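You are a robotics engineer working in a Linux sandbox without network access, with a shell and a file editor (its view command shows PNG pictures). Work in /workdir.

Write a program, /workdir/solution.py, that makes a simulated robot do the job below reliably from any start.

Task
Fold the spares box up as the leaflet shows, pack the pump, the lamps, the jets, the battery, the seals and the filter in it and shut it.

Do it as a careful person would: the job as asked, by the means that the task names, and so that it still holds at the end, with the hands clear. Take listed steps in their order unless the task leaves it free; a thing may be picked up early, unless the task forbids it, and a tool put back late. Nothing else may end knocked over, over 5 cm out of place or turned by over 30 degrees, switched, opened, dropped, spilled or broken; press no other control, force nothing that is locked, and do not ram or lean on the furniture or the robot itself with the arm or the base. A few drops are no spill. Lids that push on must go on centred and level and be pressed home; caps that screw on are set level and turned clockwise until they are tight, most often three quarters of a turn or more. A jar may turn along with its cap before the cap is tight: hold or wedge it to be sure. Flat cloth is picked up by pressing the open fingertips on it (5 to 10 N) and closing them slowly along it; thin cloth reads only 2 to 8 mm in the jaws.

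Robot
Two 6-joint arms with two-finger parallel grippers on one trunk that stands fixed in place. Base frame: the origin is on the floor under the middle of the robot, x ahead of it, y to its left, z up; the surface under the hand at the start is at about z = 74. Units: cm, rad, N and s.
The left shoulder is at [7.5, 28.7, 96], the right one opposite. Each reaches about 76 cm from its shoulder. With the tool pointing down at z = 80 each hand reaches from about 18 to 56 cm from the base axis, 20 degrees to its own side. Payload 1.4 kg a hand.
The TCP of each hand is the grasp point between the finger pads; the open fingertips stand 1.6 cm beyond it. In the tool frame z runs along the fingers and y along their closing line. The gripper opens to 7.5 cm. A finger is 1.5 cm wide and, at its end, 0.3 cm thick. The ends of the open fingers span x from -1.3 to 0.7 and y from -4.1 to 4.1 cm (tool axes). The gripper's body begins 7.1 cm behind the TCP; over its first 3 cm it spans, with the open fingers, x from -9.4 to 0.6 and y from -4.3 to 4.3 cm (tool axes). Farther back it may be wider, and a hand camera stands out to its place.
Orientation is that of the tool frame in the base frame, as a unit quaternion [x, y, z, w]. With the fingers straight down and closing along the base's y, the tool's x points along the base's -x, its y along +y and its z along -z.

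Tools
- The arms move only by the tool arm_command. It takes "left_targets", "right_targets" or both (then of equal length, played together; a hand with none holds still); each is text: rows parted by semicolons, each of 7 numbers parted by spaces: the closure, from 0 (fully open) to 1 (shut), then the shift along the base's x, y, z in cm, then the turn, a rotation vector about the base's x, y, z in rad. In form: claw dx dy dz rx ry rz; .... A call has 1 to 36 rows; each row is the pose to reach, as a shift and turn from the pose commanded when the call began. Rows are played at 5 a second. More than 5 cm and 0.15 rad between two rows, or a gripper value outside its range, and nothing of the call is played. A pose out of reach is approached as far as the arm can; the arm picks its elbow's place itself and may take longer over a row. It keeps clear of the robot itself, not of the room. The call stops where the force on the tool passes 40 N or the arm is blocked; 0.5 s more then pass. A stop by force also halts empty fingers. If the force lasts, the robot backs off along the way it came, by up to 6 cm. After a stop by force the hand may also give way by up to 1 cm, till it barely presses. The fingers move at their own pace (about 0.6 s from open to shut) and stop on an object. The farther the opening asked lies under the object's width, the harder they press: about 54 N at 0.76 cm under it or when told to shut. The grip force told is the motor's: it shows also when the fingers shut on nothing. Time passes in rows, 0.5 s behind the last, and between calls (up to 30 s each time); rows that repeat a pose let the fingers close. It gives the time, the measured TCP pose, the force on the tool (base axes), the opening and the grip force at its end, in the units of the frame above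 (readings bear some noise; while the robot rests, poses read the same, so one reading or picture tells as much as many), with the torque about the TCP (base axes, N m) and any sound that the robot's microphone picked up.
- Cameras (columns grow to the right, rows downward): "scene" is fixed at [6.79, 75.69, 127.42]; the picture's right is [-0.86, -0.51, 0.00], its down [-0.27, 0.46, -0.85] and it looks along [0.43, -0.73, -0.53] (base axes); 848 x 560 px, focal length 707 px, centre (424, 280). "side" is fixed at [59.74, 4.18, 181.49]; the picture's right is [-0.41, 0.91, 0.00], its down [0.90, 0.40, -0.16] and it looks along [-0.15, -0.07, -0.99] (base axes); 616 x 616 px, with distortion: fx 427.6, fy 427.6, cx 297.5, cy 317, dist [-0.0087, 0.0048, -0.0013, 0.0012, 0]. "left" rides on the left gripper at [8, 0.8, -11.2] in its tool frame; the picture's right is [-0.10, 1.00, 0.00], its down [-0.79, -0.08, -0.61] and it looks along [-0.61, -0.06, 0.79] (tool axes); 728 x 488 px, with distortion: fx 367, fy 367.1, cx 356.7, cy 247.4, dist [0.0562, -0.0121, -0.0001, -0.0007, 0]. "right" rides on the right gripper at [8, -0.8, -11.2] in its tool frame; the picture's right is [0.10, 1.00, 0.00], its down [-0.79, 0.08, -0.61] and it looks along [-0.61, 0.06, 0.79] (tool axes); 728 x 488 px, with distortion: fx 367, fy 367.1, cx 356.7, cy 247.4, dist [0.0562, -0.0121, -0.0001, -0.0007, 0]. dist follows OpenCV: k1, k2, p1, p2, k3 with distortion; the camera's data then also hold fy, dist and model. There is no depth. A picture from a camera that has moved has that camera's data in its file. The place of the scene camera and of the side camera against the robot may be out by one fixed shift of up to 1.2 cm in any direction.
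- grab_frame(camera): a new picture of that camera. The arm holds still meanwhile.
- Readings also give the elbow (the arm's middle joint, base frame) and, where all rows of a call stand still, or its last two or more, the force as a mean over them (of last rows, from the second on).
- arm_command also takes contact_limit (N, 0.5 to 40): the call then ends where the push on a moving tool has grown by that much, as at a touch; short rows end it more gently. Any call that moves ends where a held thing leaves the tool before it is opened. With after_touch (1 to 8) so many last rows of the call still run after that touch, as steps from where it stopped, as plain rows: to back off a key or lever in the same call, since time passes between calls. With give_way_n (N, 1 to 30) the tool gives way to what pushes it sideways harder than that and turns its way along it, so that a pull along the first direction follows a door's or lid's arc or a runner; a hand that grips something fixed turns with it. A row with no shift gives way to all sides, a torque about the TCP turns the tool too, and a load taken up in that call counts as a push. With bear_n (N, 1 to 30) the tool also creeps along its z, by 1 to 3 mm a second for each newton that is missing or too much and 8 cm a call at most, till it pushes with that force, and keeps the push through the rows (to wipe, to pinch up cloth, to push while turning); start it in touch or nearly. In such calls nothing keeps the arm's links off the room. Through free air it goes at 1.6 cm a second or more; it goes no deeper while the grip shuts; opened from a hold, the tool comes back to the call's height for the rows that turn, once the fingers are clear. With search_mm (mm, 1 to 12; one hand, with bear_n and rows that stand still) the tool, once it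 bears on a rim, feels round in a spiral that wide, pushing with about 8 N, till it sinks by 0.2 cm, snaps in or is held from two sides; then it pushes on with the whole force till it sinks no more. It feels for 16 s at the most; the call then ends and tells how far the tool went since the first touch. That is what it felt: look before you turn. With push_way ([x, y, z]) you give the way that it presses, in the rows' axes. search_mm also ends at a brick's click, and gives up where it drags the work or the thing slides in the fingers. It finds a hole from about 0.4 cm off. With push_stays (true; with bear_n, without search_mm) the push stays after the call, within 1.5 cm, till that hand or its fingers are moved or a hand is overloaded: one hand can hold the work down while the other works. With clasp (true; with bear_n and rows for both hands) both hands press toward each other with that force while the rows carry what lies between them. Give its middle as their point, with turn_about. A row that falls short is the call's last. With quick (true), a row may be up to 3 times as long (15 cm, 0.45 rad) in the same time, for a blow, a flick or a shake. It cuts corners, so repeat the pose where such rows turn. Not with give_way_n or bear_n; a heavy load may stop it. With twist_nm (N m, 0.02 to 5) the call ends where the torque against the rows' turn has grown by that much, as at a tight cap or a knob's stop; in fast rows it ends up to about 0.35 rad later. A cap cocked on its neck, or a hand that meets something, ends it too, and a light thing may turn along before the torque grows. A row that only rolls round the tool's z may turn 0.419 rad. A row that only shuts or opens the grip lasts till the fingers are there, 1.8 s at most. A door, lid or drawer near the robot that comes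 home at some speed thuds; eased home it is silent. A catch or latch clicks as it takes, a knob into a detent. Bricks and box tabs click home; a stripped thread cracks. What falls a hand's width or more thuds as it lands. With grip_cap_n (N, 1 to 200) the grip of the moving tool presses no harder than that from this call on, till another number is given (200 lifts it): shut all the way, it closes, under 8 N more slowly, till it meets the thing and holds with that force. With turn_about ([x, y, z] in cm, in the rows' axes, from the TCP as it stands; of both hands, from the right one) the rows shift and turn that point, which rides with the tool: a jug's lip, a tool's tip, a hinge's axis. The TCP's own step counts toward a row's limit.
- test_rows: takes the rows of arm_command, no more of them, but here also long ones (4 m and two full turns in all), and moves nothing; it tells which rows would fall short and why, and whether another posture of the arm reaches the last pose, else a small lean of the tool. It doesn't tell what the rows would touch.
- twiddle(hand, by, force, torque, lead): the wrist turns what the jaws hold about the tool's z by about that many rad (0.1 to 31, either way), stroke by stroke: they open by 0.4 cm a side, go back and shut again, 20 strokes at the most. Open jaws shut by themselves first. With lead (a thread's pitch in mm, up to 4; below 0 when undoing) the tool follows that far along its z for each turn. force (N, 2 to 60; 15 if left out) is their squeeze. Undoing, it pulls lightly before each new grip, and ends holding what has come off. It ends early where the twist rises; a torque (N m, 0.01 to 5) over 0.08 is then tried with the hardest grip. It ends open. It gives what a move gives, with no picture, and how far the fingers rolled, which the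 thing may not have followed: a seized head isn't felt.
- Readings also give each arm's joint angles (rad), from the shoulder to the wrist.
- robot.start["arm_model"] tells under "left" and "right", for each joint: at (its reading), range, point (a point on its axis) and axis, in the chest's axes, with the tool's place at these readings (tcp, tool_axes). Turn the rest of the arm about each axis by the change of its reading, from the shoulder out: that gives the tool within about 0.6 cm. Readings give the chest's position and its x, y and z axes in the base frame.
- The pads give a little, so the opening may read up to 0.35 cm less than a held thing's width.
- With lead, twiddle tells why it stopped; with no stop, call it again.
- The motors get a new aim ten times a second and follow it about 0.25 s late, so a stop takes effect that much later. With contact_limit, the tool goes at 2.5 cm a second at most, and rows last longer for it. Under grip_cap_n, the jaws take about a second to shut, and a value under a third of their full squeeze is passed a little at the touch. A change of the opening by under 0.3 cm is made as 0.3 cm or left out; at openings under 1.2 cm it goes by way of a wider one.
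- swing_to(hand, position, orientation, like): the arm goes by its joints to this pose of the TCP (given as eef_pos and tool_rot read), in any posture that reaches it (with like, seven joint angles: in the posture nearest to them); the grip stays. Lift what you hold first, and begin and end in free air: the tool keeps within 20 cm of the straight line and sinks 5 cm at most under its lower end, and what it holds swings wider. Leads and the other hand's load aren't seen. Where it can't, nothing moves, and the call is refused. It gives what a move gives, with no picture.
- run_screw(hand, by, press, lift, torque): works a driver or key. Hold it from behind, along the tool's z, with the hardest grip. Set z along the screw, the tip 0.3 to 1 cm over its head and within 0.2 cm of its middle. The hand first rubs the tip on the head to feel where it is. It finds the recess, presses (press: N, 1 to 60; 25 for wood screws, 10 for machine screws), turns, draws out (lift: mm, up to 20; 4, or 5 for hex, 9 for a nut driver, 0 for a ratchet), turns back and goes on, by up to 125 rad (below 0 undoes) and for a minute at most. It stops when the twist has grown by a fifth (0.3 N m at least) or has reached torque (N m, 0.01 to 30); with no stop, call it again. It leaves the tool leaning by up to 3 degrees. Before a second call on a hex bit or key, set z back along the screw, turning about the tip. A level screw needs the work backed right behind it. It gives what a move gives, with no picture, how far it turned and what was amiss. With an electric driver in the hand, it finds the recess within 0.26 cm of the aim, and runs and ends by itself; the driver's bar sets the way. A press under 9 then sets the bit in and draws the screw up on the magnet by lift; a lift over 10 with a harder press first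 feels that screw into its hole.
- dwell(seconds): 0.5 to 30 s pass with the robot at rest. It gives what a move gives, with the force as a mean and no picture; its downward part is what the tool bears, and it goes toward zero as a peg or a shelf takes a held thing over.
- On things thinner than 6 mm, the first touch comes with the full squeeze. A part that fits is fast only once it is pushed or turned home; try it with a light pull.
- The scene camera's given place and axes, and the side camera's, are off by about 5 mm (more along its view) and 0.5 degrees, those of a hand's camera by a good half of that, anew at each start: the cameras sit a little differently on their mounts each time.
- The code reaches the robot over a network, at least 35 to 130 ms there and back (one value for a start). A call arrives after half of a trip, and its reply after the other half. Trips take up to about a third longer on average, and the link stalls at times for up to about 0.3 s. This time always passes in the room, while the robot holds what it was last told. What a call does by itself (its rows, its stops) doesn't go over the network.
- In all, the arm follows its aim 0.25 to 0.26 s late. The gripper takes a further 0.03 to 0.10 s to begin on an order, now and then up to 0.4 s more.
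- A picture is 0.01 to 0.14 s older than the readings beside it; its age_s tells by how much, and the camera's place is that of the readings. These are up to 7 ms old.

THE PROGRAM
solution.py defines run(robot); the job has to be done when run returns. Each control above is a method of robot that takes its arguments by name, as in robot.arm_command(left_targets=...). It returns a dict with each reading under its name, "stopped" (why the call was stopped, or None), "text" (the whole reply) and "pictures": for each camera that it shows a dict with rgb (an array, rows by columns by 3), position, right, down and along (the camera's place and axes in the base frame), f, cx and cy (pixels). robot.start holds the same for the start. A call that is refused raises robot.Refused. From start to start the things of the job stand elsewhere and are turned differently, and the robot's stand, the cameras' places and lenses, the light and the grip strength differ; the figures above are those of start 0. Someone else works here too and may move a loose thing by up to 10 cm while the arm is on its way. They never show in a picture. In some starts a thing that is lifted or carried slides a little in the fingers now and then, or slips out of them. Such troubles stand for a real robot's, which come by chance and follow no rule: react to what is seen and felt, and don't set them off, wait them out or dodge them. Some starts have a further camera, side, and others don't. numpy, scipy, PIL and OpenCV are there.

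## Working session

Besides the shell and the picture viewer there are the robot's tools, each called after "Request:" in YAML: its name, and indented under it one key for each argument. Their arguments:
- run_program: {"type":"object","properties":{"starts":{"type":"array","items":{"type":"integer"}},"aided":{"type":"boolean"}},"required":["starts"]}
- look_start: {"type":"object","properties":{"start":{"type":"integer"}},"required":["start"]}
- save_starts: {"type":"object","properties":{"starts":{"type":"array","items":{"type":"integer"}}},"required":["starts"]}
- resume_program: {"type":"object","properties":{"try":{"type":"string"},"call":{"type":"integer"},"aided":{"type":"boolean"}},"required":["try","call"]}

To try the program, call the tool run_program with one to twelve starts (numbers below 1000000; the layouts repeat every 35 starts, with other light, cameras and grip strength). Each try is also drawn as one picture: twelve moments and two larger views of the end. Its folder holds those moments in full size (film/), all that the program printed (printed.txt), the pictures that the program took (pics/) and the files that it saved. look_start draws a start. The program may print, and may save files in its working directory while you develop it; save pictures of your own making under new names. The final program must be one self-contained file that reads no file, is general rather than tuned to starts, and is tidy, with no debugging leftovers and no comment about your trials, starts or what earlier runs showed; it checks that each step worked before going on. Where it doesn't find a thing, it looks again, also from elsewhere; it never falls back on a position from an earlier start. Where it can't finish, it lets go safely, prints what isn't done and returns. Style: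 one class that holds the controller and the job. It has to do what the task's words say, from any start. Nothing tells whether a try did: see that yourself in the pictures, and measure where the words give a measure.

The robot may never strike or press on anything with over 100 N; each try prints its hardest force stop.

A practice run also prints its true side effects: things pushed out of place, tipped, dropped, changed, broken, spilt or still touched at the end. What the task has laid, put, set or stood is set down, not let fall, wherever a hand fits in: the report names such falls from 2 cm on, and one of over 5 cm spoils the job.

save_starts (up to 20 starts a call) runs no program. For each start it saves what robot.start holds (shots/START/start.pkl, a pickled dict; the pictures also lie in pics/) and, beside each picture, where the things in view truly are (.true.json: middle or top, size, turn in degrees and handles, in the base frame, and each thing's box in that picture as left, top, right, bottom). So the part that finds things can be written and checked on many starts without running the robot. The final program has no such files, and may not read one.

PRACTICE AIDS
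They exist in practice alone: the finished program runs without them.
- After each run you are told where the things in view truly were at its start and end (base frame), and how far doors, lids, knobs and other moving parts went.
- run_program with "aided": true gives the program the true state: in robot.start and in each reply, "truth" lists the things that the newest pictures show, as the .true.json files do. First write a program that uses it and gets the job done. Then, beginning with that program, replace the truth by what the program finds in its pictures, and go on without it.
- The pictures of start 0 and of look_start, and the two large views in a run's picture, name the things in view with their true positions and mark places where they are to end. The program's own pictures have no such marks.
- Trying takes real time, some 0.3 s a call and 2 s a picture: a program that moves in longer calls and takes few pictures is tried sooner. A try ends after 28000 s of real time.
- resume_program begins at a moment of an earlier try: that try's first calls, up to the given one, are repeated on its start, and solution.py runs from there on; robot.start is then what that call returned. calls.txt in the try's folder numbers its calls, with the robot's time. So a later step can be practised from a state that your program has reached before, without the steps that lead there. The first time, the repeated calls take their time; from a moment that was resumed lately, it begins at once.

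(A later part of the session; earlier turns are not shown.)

```bash
cd /workdir; cat src/c_see.py
```

```text
    # ---------------------------------------------------------------- pictures

    @staticmethod
    def camera_pose(picture):
        axes = np.array([picture["right"], picture["down"], picture["along"]], float).T
        return pose(picture["position"], Rotation.from_matrix(axes).as_matrix())

    def view(self, camera, picture=None):
        """A new picture, with the camera's true pose and a mask of what the robot doesn't hide."""
        if picture is None:
            picture = self.robot.grab_frame(camera=camera)["pictures"][camera]
        rgb = np.asarray(picture["rgb"], np.float32)
        smooth = gaussian_filter(rgb, (0.7, 0.7, 0))
        view = {"camera": camera, "rgb": rgb, "fx": picture["f"], "fy": picture.get("fy", picture["f"]),
                "cx": picture["cx"], "cy": picture["cy"], "dist": picture.get("dist", np.zeros(5)),
                "warm": smooth[..., 0] - smooth[..., 2], "light": smooth.mean(2),
                "tint": np.log((smooth[..., 0] + 6) / (smooth[..., 2] + 6)), "told": self.camera_pose(picture)}
        if camera in HANDS:
            view["joints"] = self.solve(camera, view["told"] @ inverse(self.mount[camera]), self.joints(camera))[0]
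        self.place(view)
        view["clear"] = self.unhidden(view)
        return view

    def place(self, view):
        camera = view["camera"]
        if camera in HANDS:
            view["pose"] = self.real(camera, view["joints"]) @ self.mount[camera] @ self.lens_error[camera]
        else:
            view["pose"] = view["told"] @ self.lens_error[camera]

    def unhidden(self, view):
        lumps = [cuboid((-6, 16.6), (-41, 41), (84, 92))]
        for hand in HANDS:
            own = hand == view["camera"]
            joints = view["joints"] if own else self.joints(hand)
            parts = gripper_parts(self.reading[hand + "_width"])
            lumps += [apply(self.real(hand, joints), part) for part in (parts[:-1] if own else parts)]
            _, points, axes = self.forward(hand, joints)
            links = [*points[:5], points[4] + 6 * axes[4] * (1 if hand == "right" else -1)]
            ball = cuboid((-3, 3), (-3, 3), (-3, 3))
            lumps += [np.vstack([a + ball, b + ball]) for a, b in zip(links, links[1:]) if not own]
        hidden = np.zeros(view["light"].shape, np.uint8)
        for lump in lumps:
            points = (lump[:, None, None] + np.linspace(0, 1, 5)[:, None] * (lump[None] - lump[:, None])[:, :, None])
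            points = points.reshape(-1, 3)
            points = points[apply(inverse(view["pose"]), points)[:, 2] > 1.0]
            if len(points) > 2:
                pixels = np.clip(project(view, points), -3000, 3000).astype(np.int32)
                cv2.fillConvexPoly(hidden, cv2.convexHull(pixels), 1)
        hidden = cv2.dilate(hidden, np.ones((11, 11) if view["camera"] in HANDS else (5, 5)))
        return (hidden == 0).astype(np.float32)

    def fit_fingers(self, view):
        """Set a hand camera's place right by the outline of its open fingers."""
        hand = view["camera"]
        half = self.reading[hand + "_width"] / 2
        points, normals = [], []
        for s in (1, -1):
            for z in np.linspace(-4.9, 1.0, 24):
                thick = np.interp(z, (-5.3, -1.2, 0.0, 1.2), (2.45, 0.82, 0.56, 0.33))
                points.append((0.6, s * (half + thick), z))
                normals.append((0, s, 0.4 if z < -1.2 else 0.2))
            points += [(0.3, s * (half + 0.12), 1.58)] * 4
            normals += [(0.7, 0, 0.7)] * 4
        points, normals = np.array(points), np.array(normals)
        level = np.log(view["light"] + 10)

        def seen(step, places):
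            return project({**view, "pose": self.mount[hand] @ about(np.zeros(3), step)}, places)

        step, spread = np.zeros(6), np.array([0.2, 0.2, 0.2, 0.004, 0.004, 0.004])
        for reach in (24, 14, 7, 4):
            pixels = seen(step, points)
            outward = seen(step, points + 0.05 * normals) - pixels
            outward /= np.linalg.norm(outward, axis=1)[:, None]
            offsets = np.arange(-reach - 2, reach + 2.1, 0.5)
            line = pixels[:, None] + offsets[:, None] * outward[:, None]
            values = sample(view["light"], line)
            found, _ = peak(values[:, 4:] - values[:, :-4], offsets[2:-2])
            targets = pixels + found[:, None] * outward
            good = sample(level, targets + 3 * outward) - sample(level, targets - 3 * outward) > 0.4
            step = least_squares(lambda x: np.r_[((seen(x, points) - targets) * outward).sum(1)[good] / (reach / 4),
                                                 x / spread], step, loss="soft_l1", x_scale=spread).x
        self.lens_error[hand] = about(np.zeros(3), step)
        return good.sum()

    # ---------------------------------------------------------------- the box in pictures

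    def covered(self, frames, eye, points, margin):
        """For each point: whether card lies before it, and whether its ray meets card at all."""
        before, met = np.zeros(len(points), bool), np.zeros(len(points), bool)
        for name, frame in frames.items():
            back = inverse(frame)
            start, ends = apply(back, eye), apply(back, points)
            rise = ends[:, 2] - start[2]
            share = (CARD / 2 - start[2]) / np.where(abs(rise) < 1e-9, 1e-9, rise)
            hit = within(PANELS[name][3], start + share[:, None] * (ends - start), margin) & (share > 0)
            met |= hit
            before |= hit & ((1 - share) * np.linalg.norm(ends - start, axis=1) > 0.25)
        return before, met

    def outline(self, view, box, folds):
        """The edges of the box that this view should show."""
        frames = panel_frames(box, folds)
        stack = np.array(list(frames.values()))[EDGES[:, 0].astype(int)]
        eye = view["pose"][:3, 3]
        middle = np.einsum("nij,nj->ni", stack[:, :3], np.c_[EDGES[:, 1:3], np.tile((CARD / 2, 1), (len(EDGES), 1))])
        outward = np.einsum("nij,nj->ni", stack[:, :3, :2], EDGES[:, 3:5])
        rays = (eye - middle) / np.linalg.norm(eye - middle, axis=1)[:, None]
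        facing = (rays * stack[:, :3, 2]).sum(1)
        crease = EDGES[:, 5].astype(int)
        bend = np.where(crease >= 0, np.array([folds[name] for name in CREASES])[crease], 0.0)
        points = middle + (np.sign(facing) * CARD / 2)[:, None] * stack[:, :3, 2]
        points -= (np.sign(facing) * CARD / 2 * np.tan(np.radians(np.clip(bend, 0, 100) / 2)))[:, None] * outward
        pixels = project(view, points)
        along = project(view, points + 0.05 * np.cross(outward, stack[:, :3, 2])) - pixels
        normals = np.c_[along[:, 1], -along[:, 0]] / (np.linalg.norm(along, axis=1)[:, None] + 1e-9)
        normals *= np.sign((normals * (project(view, points + 0.05 * outward) - pixels)).sum(1))[:, None]
        keep = (abs(facing) > 0.13) & ((crease < 0) | (bend > 35)) & (sample(view["clear"], pixels) > 0.99)
        keep &= apply(inverse(view["pose"]), points)[:, 2] > 3
        keep[keep] = ~self.covered(frames, eye, points[keep], 0.1)[0]
        sideways = outward - (outward * rays).sum(1)[:, None] * rays
        beside = points + 0.55 * sideways / np.linalg.norm(sideways, axis=1)[:, None]
        free = ~self.covered(frames, eye, beside[keep], 0.0)[1] | (crease[keep] == -2)
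        return {"panel": EDGES[keep, 0].astype(int), "local": np.einsum("nji,nj->ni", stack[keep, :3, :3], points[keep] - stack[keep, :3, 3]),
                "pixels": pixels[keep], "normals": normals[keep], "free": free, "cut": crease[keep] < 0,
                "slot": crease[keep] == -2}

    def edge_strength(self, view, edges, reach):
        """How much each place along the edges' normals looks like the end of a card face."""
        offsets = np.arange(-reach - 3, reach + 3.1, 0.5)
        line = edges["pixels"][:, None] + offsets[:, None] * edges["normals"][:, None]
        warm, light, tint, clear = (sample(view[key], line) for key in ("warm", "light", "tint", "clear"))
        inner, outer = slice(4, -8), slice(8, -4)
        drop = (warm[:, inner] - warm[:, outer]) / (np.maximum(warm[:, :-12], 0) + 15)
        change = (light[:, inner] - light[:, outer]) / (light[:, :-12] + 15)
        shade = np.where(edges["cut"][:, None], np.maximum(change, -0.7 * change), abs(change))
        strength = np.where(edges["free"][:, None], drop, 2 * shade)
        strength *= (tint[:, :-12] > 0.22) & (clear[:, :-12] > 0.99) & (clear[:, 12:] > 0.99)
        return strength, offsets[6:-6]

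    def fit_box(self, views, box, folds, box_spread, fold_spread, view_spread, reaches=(24, 14, 8, 5, 3)):
        """Fit the box's pose, its creases and the views' poses to the edges in the pictures.

        The spreads tell how far each may be off. Returns the box, the folds, the information
        matrix of all unknowns and the share of the expected edges that were found."""
        size = 6 + len(CREASES)
        spread = np.r_[box_spread, np.radians([fold_spread.get(name, 1.0) for name in CREASES]),
                       np.concatenate([view_spread(view) for view in views])]
        carries = np.zeros((len(PANELS), len(CREASES)), bool)
        for index, name in enumerate(PANELS):
            while name != "floor":
                carries[index, CREASES.index(name)] = True
                name = PANELS[name][0]
        total, folds = np.zeros(len(spread)), dict(folds)
        for reach in reaches:
            found = []
            for view in views:
                edges = self.outline(view, box, folds)
                near = reach if view["camera"] in HANDS else max(2, round(reach / 3))
                strength, offsets = self.edge_strength(view, edges, near)
                offset, height = peak(np.minimum(strength, 0.6 + 0.1 * strength) * (1 - 0.3 * (offsets / near) ** 2), offsets)
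                edges["targets"] = edges["pixels"] + offset[:, None] * edges["normals"]
                edges["trust"] = np.where(edges["free"], 1.0 * (height > 0.2), 0.35 * (height > 0.13))
                edges["trust"] *= ~edges["slot"] | (reach <= 5)
                edges["scale"] = max(0.6, near / 5)
                found.append(edges)
            for _ in range(3):
                frames = panel_frames(box, folds)
                stack = np.array(list(frames.values()))
                pivots = np.array([apply(frames[name], (*PANELS[name][1], CARD / 2)) for name in CREASES])
                axes = np.array([frames[name][:3, :2] @ PANELS[name][2] for name in CREASES])
                normal, pull, hits, expected = np.diag(spread ** -2.0), total / spread ** 2, 0, 1
                for k, (view, edges) in enumerate(zip(views, found)):
                    frame = stack[edges["panel"]]
                    points = np.einsum("nij,nj->ni", frame[:, :3, :3], edges["local"]) + frame[:, :3, 3]
                    pixels = project(view, points)
                    miss = ((pixels - edges["targets"]) * edges["normals"]).sum(1)
                    grade = np.stack([((project(view, points + 0.01 * axis) - pixels) * edges["normals"]).sum(1) / 0.01
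                                      for axis in np.eye(3)], 1)
                    slope = np.zeros((len(points), len(spread)))
                    slope[:, :6] = np.c_[grade, np.cross(points - box[:3, 3], grade)]
                    slope[:, 6:size] = (np.cross(axes, points[:, None] - pivots) * grade[:, None]).sum(2) * carries[edges["panel"]]
                    slope[:, size + 6 * k:size + 6 * k + 6] = -np.c_[grade, np.cross(points - self.pivot(view), grade)]
                    weight = edges["trust"] / (1 + (miss / edges["scale"]) ** 2) / (2.5 * edges["scale"]) ** 2
                    normal += slope.T @ (slope * weight[:, None])
                    pull += slope.T @ (weight * miss)
                    hits += (edges["free"] & (edges["trust"] > 0) & (abs(miss) < 1.5)).sum()
                    expected += edges["free"].sum()
                step = -np.linalg.solve(normal, pull)
                total += step
                box = about(box[:3, 3], step[:6]) @ box
                folds = {name: folds[name] + np.degrees(step[6 + k]) for k, name in enumerate(CREASES)}
                for k, view in enumerate(views):
                    view["pose"] = about(self.pivot(view), step[size + 6 * k:size + 6 * k + 6]) @ view["pose"]
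        return {"box": box, "folds": folds, "information": normal, "share": hits / expected, "hits": hits}

    def pivot(self, view):
        """The point about which a view's pose is least sure to turn: a hand's TCP, or the camera."""
        if view["camera"] in HANDS:
            return (view["pose"] @ inverse(self.mount[view["camera"]]))[:3, 3]
        return view["pose"][:3, 3]

    # ---------------------------------------------------------------- finding the blank, calibration

    def top_view(self, view, key, grid):
        pixels = project(view, grid)
        seen = (sample(view["clear"], pixels) > 0.99) & (apply(inverse(view["pose"]), grid)[..., 2] > 1)
        return sample(view[key], pixels), seen

    def find_blank(self, views):
        """The flat blank's rough pose: its shape is slid and turned over the card-coloured places."""
        cell = 0.75
        xs, ys = np.arange(-15, 105, cell), np.arange(-75, 75, cell)
        grid = np.stack([*np.meshgrid(xs, ys, indexing="ij"), np.full((len(xs), len(ys)), TABLE + CARD)], -1)
        votes = np.zeros(grid.shape[:2], np.float32)
        for view in views:
            tint, seen = self.top_view(view, "tint", grid)
            votes += seen * np.clip((tint - 0.27) / 0.12, -1, 1) * (tint < 0.95)
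        span = np.arange(-49, 50) * cell
        local = np.stack([*np.meshgrid(span, span, indexing="ij"), np.zeros((99, 99))], -1)
        best = (-np.inf, None)
        for yaw in range(0, 360, 3):
            points = local @ rot("z", yaw)
            shape = np.any([within(panel[3], points, 0.2) for panel in PANELS.values()], 0).astype(np.float32)
            scores = cv2.matchTemplate(votes, shape, cv2.TM_CCORR)
            i, j = np.unravel_index(scores.argmax(), scores.shape)
            if scores[i, j] / shape.sum() > best[0]:
                best = (scores[i, j] / shape.sum(), pose((xs[i + 49], ys[j + 49], TABLE), rot("z", yaw)))
        return best[1] if best[0] > 0.35 else None

    def locate_view(self, view, box, spread):
        """A view's pose against the flat blank, with its information matrix."""
        view = dict(view)
        fit = self.fit_box([view], box, self.folds, np.full(6, 1e-5), dict.fromkeys(CREASES, 0.01),
                           lambda _: spread, reaches=(60, 45, 30, 20, 12, 7, 4, 3, 3))
        if fit["share"] < 0.55 or fit["hits"] < 50:
            return None
        return {**view, "in box": inverse(box) @ view["pose"], "information": fit["information"][-6:, -6:]}

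    def calibrate(self, sightings):
        """Find the arms' and the fixed cameras' errors, and the blank's pose, from views of the blank."""
        spread = np.r_[5, 5, 0.2, np.tile(np.r_[np.full(6, 0.03), 0.02, 0.02, 0.03], 2),
                       np.tile([0.9, 0.9, 0.9, 0.008, 0.008, 0.008], len(self.fixed))]
        first = self.box
        for hand in HANDS:
            self.drift[hand] = np.eye(4)
        roots = []
        for view in sightings:
            play = np.r_[np.full(3, 0.12), np.full(3, 0.004)] if view["camera"] in HANDS else np.full(6, 1e-4)
            roots.append(np.linalg.cholesky(np.linalg.inv(np.linalg.inv(view["information"]) + np.diag(play ** 2))).T)

        def residuals(x):
            self.box = about(first[:3, 3], np.r_[x[:2], 0, 0, 0, x[2]]) @ first
            for k, hand in enumerate(HANDS):
                self.arm_error[hand] = x[3 + 9 * k:12 + 9 * k]
            for k, camera in enumerate(self.fixed):
                self.lens_error[camera] = about(np.zeros(3), x[21 + 6 * k:27 + 6 * k])
            result = [x / spread]
            for view, root in zip(sightings, roots):
                self.place(view)
                measured = {**view, "pose": self.box @ view["in box"]}
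                result.append(root @ np.r_[self.pivot(measured) - self.pivot(view), gap(measured["pose"], view["pose"])[3:]])
            return np.concatenate(result)

        best = least_squares(residuals, np.zeros(len(spread)), x_scale=spread, loss="soft_l1", f_scale=2.0, max_nfev=12)
        return residuals(best.x)[len(spread):].reshape(-1, 6)
```

```bash
cd /workdir; cat src/d_fold.py src/z_dev.py tools/build.py tools/off.py
```

```text
    # ---------------------------------------------------------------- folding

    def hinge(self, name, along):
        """A crease's frame: x leads out over the flat panel, y along the crease, z off the parent."""
        parent, point, axis, _ = PANELS[name]
        axis, up = np.array([*axis, 0.0]), np.array([0, 0, 1.0])
        origin = np.array([*point, CARD / 2]) + along * abs(axis)
        return panel_frames(self.box, self.folds)[parent] @ pose(origin, np.c_[np.cross(up, axis), -axis, up])

    def hold(self, hand, spot, force):
        """Pin the blank to the table with the shut fingers."""
        point = apply(self.box, (*spot, CARD))
        target = pose(point, rot("z", self.bearing(hand, point)) @ rot("y", -25) @ DOWN, TIP + (0.6, 0, 0.1))
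        self.travel(hand, self.shifted(target, (0, 0, 1.5)), 0.97)
        self.move(hand, self.shifted(target, (0, 0, -0.4)), (target, (0, 0, -force)), step=1.2)

    def let_go(self, hand):
        self.move(hand, self.aim(hand), self.above(hand, self.aim(hand), 12))

    def choose_grip(self, hand, stance, first, last, lean_cost):
        """The grip across a crease with which the hand gets farthest from first toward last, and how far."""
        best = (-np.inf, None, None)
        for lean in (0, 12, 24, 35, 43):
            for flip in (1, -1):
                grip = rot("z", 90 * flip) @ rot("y", -lean) @ DOWN
                if last - lean_cost * lean > best[0] and self.reaches(hand, stance(grip, first)):
                    for angle in np.arange(last, max(first, best[0] + lean_cost * lean), -2):
                        if all(self.reaches(hand, stance(grip, a)) for a in (angle, (first + angle) / 2)):
                            best = (angle - lean_cost * lean, grip, angle)
                            break
        if best[1] is None:
            raise Unfinished(f"the {hand} hand can't reach the crease")
        return best[1:]

    def straddle(self, hinge, grip, foot, roll, width, press=0.0, lift=0.0):
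        """The pose and push of a hand whose inner fingertip stands on a flap's parent, foot from the crease."""
        inward = np.array([0, -np.sign(grip[0, 1]) * width / 2, 0])
        target = hinge @ pose((-foot, 0, CARD / 2), rot("y", -roll) @ grip, TIP + inward)
        arm, down = target[:3, :3] @ inward, -hinge[:3, 2]
        return target, np.r_[(press - lift) * down, np.cross(arm, (press + lift) * down)]

    def land(self, hand, target, force, width, clearance):
        """Set the fingertips down; tells how much higher than expected they meet the work."""
        self.travel(hand, self.shifted(target, (0, 0, clearance)), 1 - width / OPENING)
        self.move(hand, self.shifted(target, (0, 0, -0.5)), (target, force), step=1.2)
        return np.array([0, 0, np.clip(gap(self.real(hand), target)[2], -0.5, 0.5)])

    def pry(self, hand, hinge, edge):
        """Raise a low flap: squeeze it between its crease and its free edge, and roll the hand."""
        def at(*stance):
            return self.straddle(hinge, grip, 0, *stance)

        wide, span = edge[0] + 0.9, edge[0] - 0.25
        grip, roll = self.choose_grip(hand, lambda grip, a: self.straddle(hinge, grip, 0, a, span)[0], -3.3, 46, 0.6)
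        say('pry', roll, np.degrees(np.arccos(-grip[2,2])))
        self.land(hand, *at(-3.3, wide, 18, -6), wide, 2 + edge[2])
        self.move(hand, 1, at(-3.3, span, 18, -6), step=1, grip_cap_n=14)
        self.rest(0.6)
        self.tell(hand, 'bite')
        span = self.reading[hand + "_width"]
        if span > edge[0] - 1.2 and not self.move(hand, at(0, span, 22), at(5, span, 25, 3), at(roll, span, 23, 3), step=1):
            self.rest(2.5)
        self.tell(hand, 'rolled')
        self.move(hand, 1 - wide / OPENING, at(roll / 2, wide, 6), at(0, wide)[0], self.above(hand, at(0, wide)[0], 7))

    def crease(self, hand, hinge, edge, top):
        """Fold a half raised flap over to top: the inner fingertip stands on the parent while the fingers close."""
        def at(*stance):
            return self.straddle(hinge, grip, foot, *stance)

        foot = min(5.2, 6.9 - edge[0])
        span = foot + max(edge[0], 0.3)
        wide = min(OPENING, span + 1.2)
        grip, roll = self.choose_grip(hand, lambda grip, a: self.straddle(hinge, grip, foot, a, 5)[0], 0, 38, 0.6)
        self.land(hand, *at(0, wide, 12), wide, 1.5 + edge[2])
        last = foot * np.sin(np.radians(top)) / np.sin(np.radians(top - roll))
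        say('crease', roll, np.degrees(np.arccos(-grip[2,2])), foot, last)
        path = [1 - span / OPENING, at(0, span, 16)]
        for share in np.linspace(0, 1, 11)[1:]:
            width = span + share * (last - span)
            path += [1 - width / OPENING, at(roll * share ** 0.7, width, 16 - 3 * share, -6 * share)]
        self.move(hand, *path, step=1.0, grip_cap_n=200)
        self.rest(SETTING)
        self.tell(hand, 'top')
        self.move(hand, 1 - (foot + 1.2) / OPENING, at(roll / 2, foot + 1.2, 6), at(0, foot + 1.2)[0], self.above(hand, at(0, foot + 1.2)[0], 8))

    def rest(self, seconds):
        self.reading = self.robot.dwell(seconds=seconds)

    def gripping(self, hinge, grip, angle, reach):
        """The pose of a hand that pinches a flap from its free edge, the fingertips so far from the crease."""
        return hinge @ pose((0, 0, 0), rot("y", 90 - angle)) @ pose((0, 0, reach), grip, TIP)

    def bend(self, hand, hinge, angle, top, reach=2.5):
        """Pinch a raised flap, swing it over to top, and hold it there while the crease sets."""
        grip, top = self.choose_grip(hand, lambda grip, a: self.gripping(hinge, grip, a, reach), 90, top, 0.05)
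        say('bend', top, np.degrees(np.arccos(-grip[2,2])))
        upright = self.gripping(hinge, grip, 90, reach)
        astride = self.shifted(upright, hinge[:3, 0] * 3.3 * np.cos(np.radians(angle)))
        arc = [self.gripping(hinge, grip, a, reach) for a in np.linspace(90, top, 5)]
        self.travel(hand, self.above(hand, astride, 4.5), 0.2, astride)
        self.move(hand, 1, upright, 1, grip_cap_n=200)
        if 0.08 < self.reading[hand + "_width"] < 0.6:
            self.move(hand, *[(target, (0, 0, -3)) for target in arc[1:]])
            self.rest(SETTING)
            self.tell(hand, 'top'); say('   roll short', np.degrees(gap(arc[-1], self.real(hand))[3:] @ hinge[:3, :3]))
        self.move(hand, *arc[-2::-1], 0.3, upright, upright, self.above(hand, upright, 5.5))

    def raise_flap(self, hand, name, along, wanted, top):
        """Work a flap until it stands at the wanted angle by itself."""
        for _ in range(7):
            self.look(hand)
            angle, hinge = self.folds[name], self.hinge(name, along)
            if angle >= wanted:
                return
            if angle < 33:
                self.pry(hand, hinge, self.edge(name, hinge, along))
            else:
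                self.crease(hand, hinge, self.edge(name, hinge, along), top)
        raise Unfinished(f"the {name} doesn't stay up")

    def tilt(self, hand, top):
        """Pitch the box by a side, so that the table bends the flat front wall up."""
        crease = self.hinge("front", 0)
        swings = [crease @ pose((0, 0, 0), rot("y", a)) @ inverse(crease) for a in np.linspace(0, top, 5)]
        grips = [self.gripping(self.hinge(("side", side), -4), rot("z", 90 * flip) @ rot("y", -lean) @ DOWN, 90, 2.3)
                 for lean in (0, 12) for side in (-1, 1) for flip in (1, -1)]
        upright = next(grip for grip in grips if all(self.reaches(hand, swing @ grip) for swing in swings))
        arc = [swing @ upright for swing in swings]
        self.travel(hand, self.above(hand, upright, 4.5), 0.3, upright)
        self.move(hand, 1, grip_cap_n=200)
        self.move(hand, *[(target, (0, 0, -2)) for target in arc[1:]], step=2)
        self.rest(SETTING)
        self.move(hand, *arc[-2::-1], step=2)
        self.move(hand, 0.3, upright, upright, self.above(hand, upright, 5.5))

    def ear_grip(self, name, flip, angle):
        """The pose of a hand that pinches an ear from above."""
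        end, side = (-1 if name[0] == "front ear" else 1), name[1]
        swing = pose((side * 10.15, end * 7.83, 0), rot("z", end * side * angle))
        return self.box @ swing @ pose((0, end * (4.5 if flip * end < 0 else 3.8), 3.2), rot("z", 90 * flip) @ DOWN, TIP)

    def swing_ear(self, hand, name, top):
        """Pinch an ear and swing it toward top, as far as the wrist goes."""
        angle, plans = self.folds[name], []
        for flip in (1, -1):
            for first in angle + np.array([0, 15, 30]):
                angles = [a for a in np.linspace(first, top, 13)]
                fine = np.cumprod([self.reaches(hand, self.ear_grip(name, flip, a)) for a in angles])
                if fine[1]:
                    plans.append((angles[fine.sum() - 1] - 0.1 * first, flip, angles[:fine.sum()]))
        _, flip, angles = max(plans)
        say('ear plan', flip, angles[0], angles[-1])
        arc = [self.ear_grip(name, flip, a) for a in angles]
        side = panel_frames(self.box, self.folds)[name]
        astride = self.shifted(arc[0], (apply(side, (name[1] * 14.2, (-1 if name[0] == "front ear" else 1) * 11.8, 0.15)) - apply(arc[0], TIP)) * (1, 1, 0))
        self.travel(hand, self.above(hand, astride, 4), 0.3, astride)
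        self.move(hand, 1, arc[0], 1, grip_cap_n=200)
        self.tell(hand, 'pinch')
        self.move(hand, *arc[1:])
        self.rest(SETTING)
        self.tell(hand, 'top')
        back = [self.ear_grip(name, flip, a) for a in np.linspace(angles[-1], max(angles[0], SET * (angles[-1] - 8)), 5)]
        self.move(hand, *back[1:], 0.5, back[-1], back[-1], self.above(hand, back[-1], 5))

    def carry(self, hand, name, grip, goal):
        """Slide the box to goal by a wall that stands."""
        upright = self.gripping(self.hinge(name, -4), grip, 90, 2.3)
        self.travel(hand, self.above(hand, upright, 4.5), 0.3, upright)
        self.move(hand, 1, grip_cap_n=200)
        there = goal @ inverse(self.box) @ upright
        self.move(hand, there, step=2)
        self.move(hand, 0.3, there, there, self.above(hand, there, 5.5))
        self.box = goal

    def edge(self, name, hinge, along):
        """Where the middle of a flap's free edge is in a crease's frame."""
        _, point, axis, outline = PANELS[name]
        outward = np.array([-axis[1], axis[0]])
        length = ((np.array(outline) - point) @ outward).max()
        place = (*(point + length * outward + along * np.abs(axis)), CARD / 2)
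        return apply(inverse(hinge) @ panel_frames(self.box, self.folds)[name], place)

    def rolling(self, grip, front, bend, width, tilt, force, reach=3.7, slant=0.0):
        """The pose and push of a hand whose inner fingertip bears on the inner wall's outer face."""
        folds = {**self.folds, "front": front, "top": bend, "inner": bend}
        frame, hinge = panel_frames(self.box, folds)["inner"], self.hinge("front", 0)
        inward = np.array([0, -np.sign(grip[0, 1]) * (width / 2 + 0.15), 0])
        turn = hinge[:3, :3] @ rot("y", tilt) @ grip
        push = force * spin(np.radians(slant) * hinge[:3, 1]) @ frame[:3, 2]
        return (pose(apply(frame, (0, -14.15 - reach, -0.15)), turn, TIP + inward), np.r_[push, np.cross(turn @ inward, push)])

    def roll_front(self, hand):
        hinge = self.hinge("front", 0)
        grip = rot("z", 90) @ DOWN
        grip = grip if self.reaches(hand, hinge @ pose((9, 0, 3), grip, TIP)) else rot("z", -90) @ DOWN
        front, bend = self.folds["front"], (self.folds["top"] + self.folds["inner"]) / 2
        edge = self.edge("inner", hinge, 0)
        total = front + 2 * bend
        tilt = np.interp(total, (30, 90), (40, 22))
        under = hinge @ pose((edge[0] + 0.3, 0, max(0.5, edge[2] - 1.8)), rot("y", tilt) @ grip, TIP)
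        outside = self.shifted(under, 1.5 * hinge[:3, 0])
        self.travel(hand, self.above(hand, outside, 3), 0.98, outside, under)
        self.tell(hand, 'under!')
        path = []
        for share in np.linspace(0, 1, 7)[1:]:
            f, b = front + share * (75 - front), bend + share * max(0, 25 - bend)
            total = f + 2 * b
            path.append(self.rolling(grip, f, b, 0.1, np.interp(total, (30, 90), (40, 22)), 3.5, slant=-np.interp(total, (20, 70), (35, 0))))
        for e in path:
            self.move(hand, e, step=1.5); self.tell(hand, 'up!')
        path = []
        for share in np.linspace(0, 1, 5)[1:]:
            path += [1 - 6.5 * share / OPENING, self.rolling(grip, 75 + 15 * share, b + 5 * share, 6.5 * share, 22, 4)]
        self.move(hand, *path, step=1.5); self.tell(hand, 'open!')
        for bend in (40, 48, 56):
            self.move(hand, self.rolling(grip, 90, bend, 6.5, 22, 6), step=1.5); self.tell(hand, 'down!')
        self.ck('down')
        for bend, tilt in ((57, 20), (63, 17), (70, 12), (77, 8), (84, 3), (90, 0)):
            target = self.rolling(grip, 90, bend, 0, tilt, 0)[0]
            width = max(0.9, (8.3 + apply(inverse(self.box) @ target, TIP)[1] - 0.15) / np.cos(np.radians(tilt)))
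            target, push = self.rolling(grip, 90, bend, width, tilt, 6)
            self.move(hand, 1 - width / OPENING, (target, (0, 0, min(-2, push[2]))), step=1.5, grip_cap_n=30); self.tell(hand, 'close!')
        self.move(hand, 0.95, (target, (0, 0, -6)), 0.95); self.tell(hand, 'shut!')
        self.move(hand, 0.6, target, target, self.above(hand, target, 8))

# ======================================================================= development only
import pickle, base64, zlib, time, traceback
np.set_printoptions(precision=2, suppress=True, linewidth=200)
_dbg = open("dbg.txt", "w")
def say(*a):
    print(*[round(float(x), 2) if isinstance(x, (float, np.floating)) else x for x in a], file=_dbg, flush=True)

SHORT = {"right side": "S+", "left side": "S-", "right front ear": "F+", "left front ear": "F-", "right back ear": "B+",
         "left back ear": "B-", "front wall": "fr", "wall top": "top", "inner wall": "in", "back wall": "bk", "lid": "lid",
         "lid flap": "flap", "right lid wing": "W+", "left lid wing": "W-"}

KEYS = {"right side": ("side", 1), "left side": ("side", -1), "right front ear": ("front ear", 1), "left front ear": ("front ear", -1),
        "right back ear": ("back ear", 1), "left back ear": ("back ear", -1), "front wall": "front", "wall top": "top", "inner wall": "inner",
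        "back wall": "back", "lid": "lid", "lid flap": "flap", "right lid wing": ("wing", 1), "left lid wing": ("wing", -1)}

class Spy:
    def __init__(s, robot, n=0):
        s._r, s.n, s.start, s.Refused = robot, n, robot.start, robot.Refused
        s.truth = {t["name"]: t for t in robot.start.get("truth", [])}
        s.fresh = set(s.truth)
    def __getattr__(s, name):
        f = getattr(s._r, name)
        def call(**kw):
            s.n += 1
            try:
                r = f(**kw)
            except s.Refused as e:
                say("REFUSED", name, e); raise
            s.truth.update({t["name"]: t for t in r.get("truth", [])})
            s.fresh = {t["name"] for t in r.get("truth", [])}
            for l in r["text"].split("\n"):
                if any(w in l for w in ("sound", "click", "hear", "thud", "short")): say("   !", s.n, l[:200])
            if r.get("stopped") and "contact_limit" not in kw: say("   ! stopped", s.n, r["stopped"][:150])
            return r
        return call

class Dev(SparesBoxJob):
    def __init__(s, robot, state=None):
        if state is None:
            super().__init__(Spy(robot))
        else:
            d = pickle.loads(zlib.decompress(base64.b64decode(state)))
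            s.robot = Spy(robot, d.pop("_n")); s.push = {hand: np.zeros(6) for hand in HANDS}; s.__dict__.update(d)
        s.shots = []; s.stiff = []
        if "bias" not in s.__dict__: s.bias = s.box @ inverse(pose((34.9, 1.3, TABLE), rot("z", -9))) if state else np.eye(4)
    def ck(s, name):
        d = {k: v for k, v in s.__dict__.items() if k not in ("robot", "shots", "sightings", "stiff")}
        d["reading"] = {k: v for k, v in s.reading.items() if k not in ("pictures", "truth")}
        d["_n"] = s.robot.n
        pickle.dump(d, open(f"ck_{name}.pkl", "wb"))
        say("== checkpoint", name, "call", s.robot.n, "t", s.reading["t"])
    def angles(s):
        return " ".join(f"{SHORT[k[11:]]}{'' if k in s.robot.fresh else '?'}={t['now']:.0f}" for k, t in s.robot.truth.items() if "now" in t and abs(t["now"]) > 0.5)
    def tell(s, hand, tag="", point=TIP):
        if tag in ("top", "rolled") or tag.endswith("!"): s.pic(hand)
        back = inverse(s.box); at = apply(back @ s.real(hand), point); b = s.robot.truth.get("spares box")
        say(f"{s.robot.n} t={s.reading['t']}", tag, hand[0], "at", at, "lag", apply(back @ s.aim(hand), point) - at,
            "F", back[:3, :3] @ s.reading[hand + "_contact_force"], "w", s.reading[hand + "_width"], "g", s.reading[hand + "_grip_force"], "|", s.angles(), "|",
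            (b["centre"], b["yaw"], b["tilt"]) if b else "", "STOP" if s.reading.get("stopped") else "")
    def play(s, rows, **o):
        r = super().play(rows, **o)
        for h in HANDS:
            q = s.joints(h)
            s.stiff.append((h, s.solve(h, s.command[h], q)[0], q, s.reading[h + "_contact_force"], s.reading[h + "_moment"], s.forward(h, q), r))
        return r
    def pic(s, camera):
        return s.robot.grab_frame(camera=camera)
    def true_box(s):
        b = s.robot.truth["spares box"]
        return pose((*b["centre"][:2], TABLE), rot("z", b["yaw"]))
    def true_folds(s):
        return {KEYS[k[11:]]: t["now"] for k, t in s.robot.truth.items() if "now" in t}
    def sync(s, *cameras):
        for c in cameras:
            r = s.pic(c)
            s.shots.append({"camera": c, "picture": {**r["pictures"][c], "rgb": np.asarray(r["pictures"][c]["rgb"], np.uint8)}, "state": s.state(), "truth": dict(s.robot.truth), "fresh": set(s.robot.fresh)})
        s.box = s.bias @ s.true_box(); s.folds.update(s.true_folds())
        if "spares box lid" in s.robot.fresh and "spares box back wall" not in s.robot.fresh:
            c = apply(inverse(s.true_box()), s.robot.truth["spares box lid"]["centre"])
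            s.folds["back"] = min(np.arange(0, 100, 0.5), key=lambda b: np.linalg.norm(apply(panel_frames(np.eye(4), {**s.folds, "back": b})["lid"], (0, 21.11, 0.15)) - c))
    def look(s, hand):
        s.take_stock(hand); s.sync(hand); s.tell(hand, 'look')
    def state(s):
        d = {k: v for k, v in s.__dict__.items() if k not in ("robot", "shots", "sightings", "stiff")}
        d["reading"] = {k: v for k, v in s.reading.items() if k not in ("pictures", "truth")}
        return pickle.loads(pickle.dumps(d))
"""build.py [exp.py [ck.pkl]] : no args -> the final program"""
import sys,glob,base64,zlib,pickle
parts=sorted(glob.glob('src/[a-h]_*.py'))
txt=''.join(open(f).read() for f in parts)
if len(sys.argv)>1:
    txt+=open('src/z_dev.py').read()
    st=None
    if len(sys.argv)>2:
        raw=open(sys.argv[2],'rb').read();st=base64.b64encode(zlib.compress(raw)).decode();print('resume at call',pickle.loads(raw)['_n'])
    txt+='\nSTATE = %r\n'%st+open(sys.argv[1]).read()
    txt+='''
def run(robot):
    s = Exp(robot, STATE)
    try:
        s.exp()
    except Exception:
        say(traceback.format_exc()); print(traceback.format_exc()[-150:])
    s.ck('end')
    pickle.dump(s.stiff, open('stiff.pkl', 'wb'))
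    if s.shots: pickle.dump(s.shots, open("shots.pkl", "wb"))
'''
else:
    txt+='\n\ndef run(robot):\n    SparesBoxJob(robot).run()\n'
open('solution.py','w').write(txt);compile(txt,'solution.py','exec');print(len(txt.split('\n')),'lines')
"""offline access to the library"""
import glob,pickle,numpy as np
np.set_printoptions(precision=2,suppress=True,linewidth=200)
exec(''.join(open(f).read() for f in sorted(glob.glob('/workdir/src/[a-h]_*.py'))))
class Fake:
    def __init__(s,n): s.start=pickle.load(open(f'/workdir/shots/{n}/start.pkl','rb'))
def job(n=10): return SparesBoxJob(Fake(n))
```

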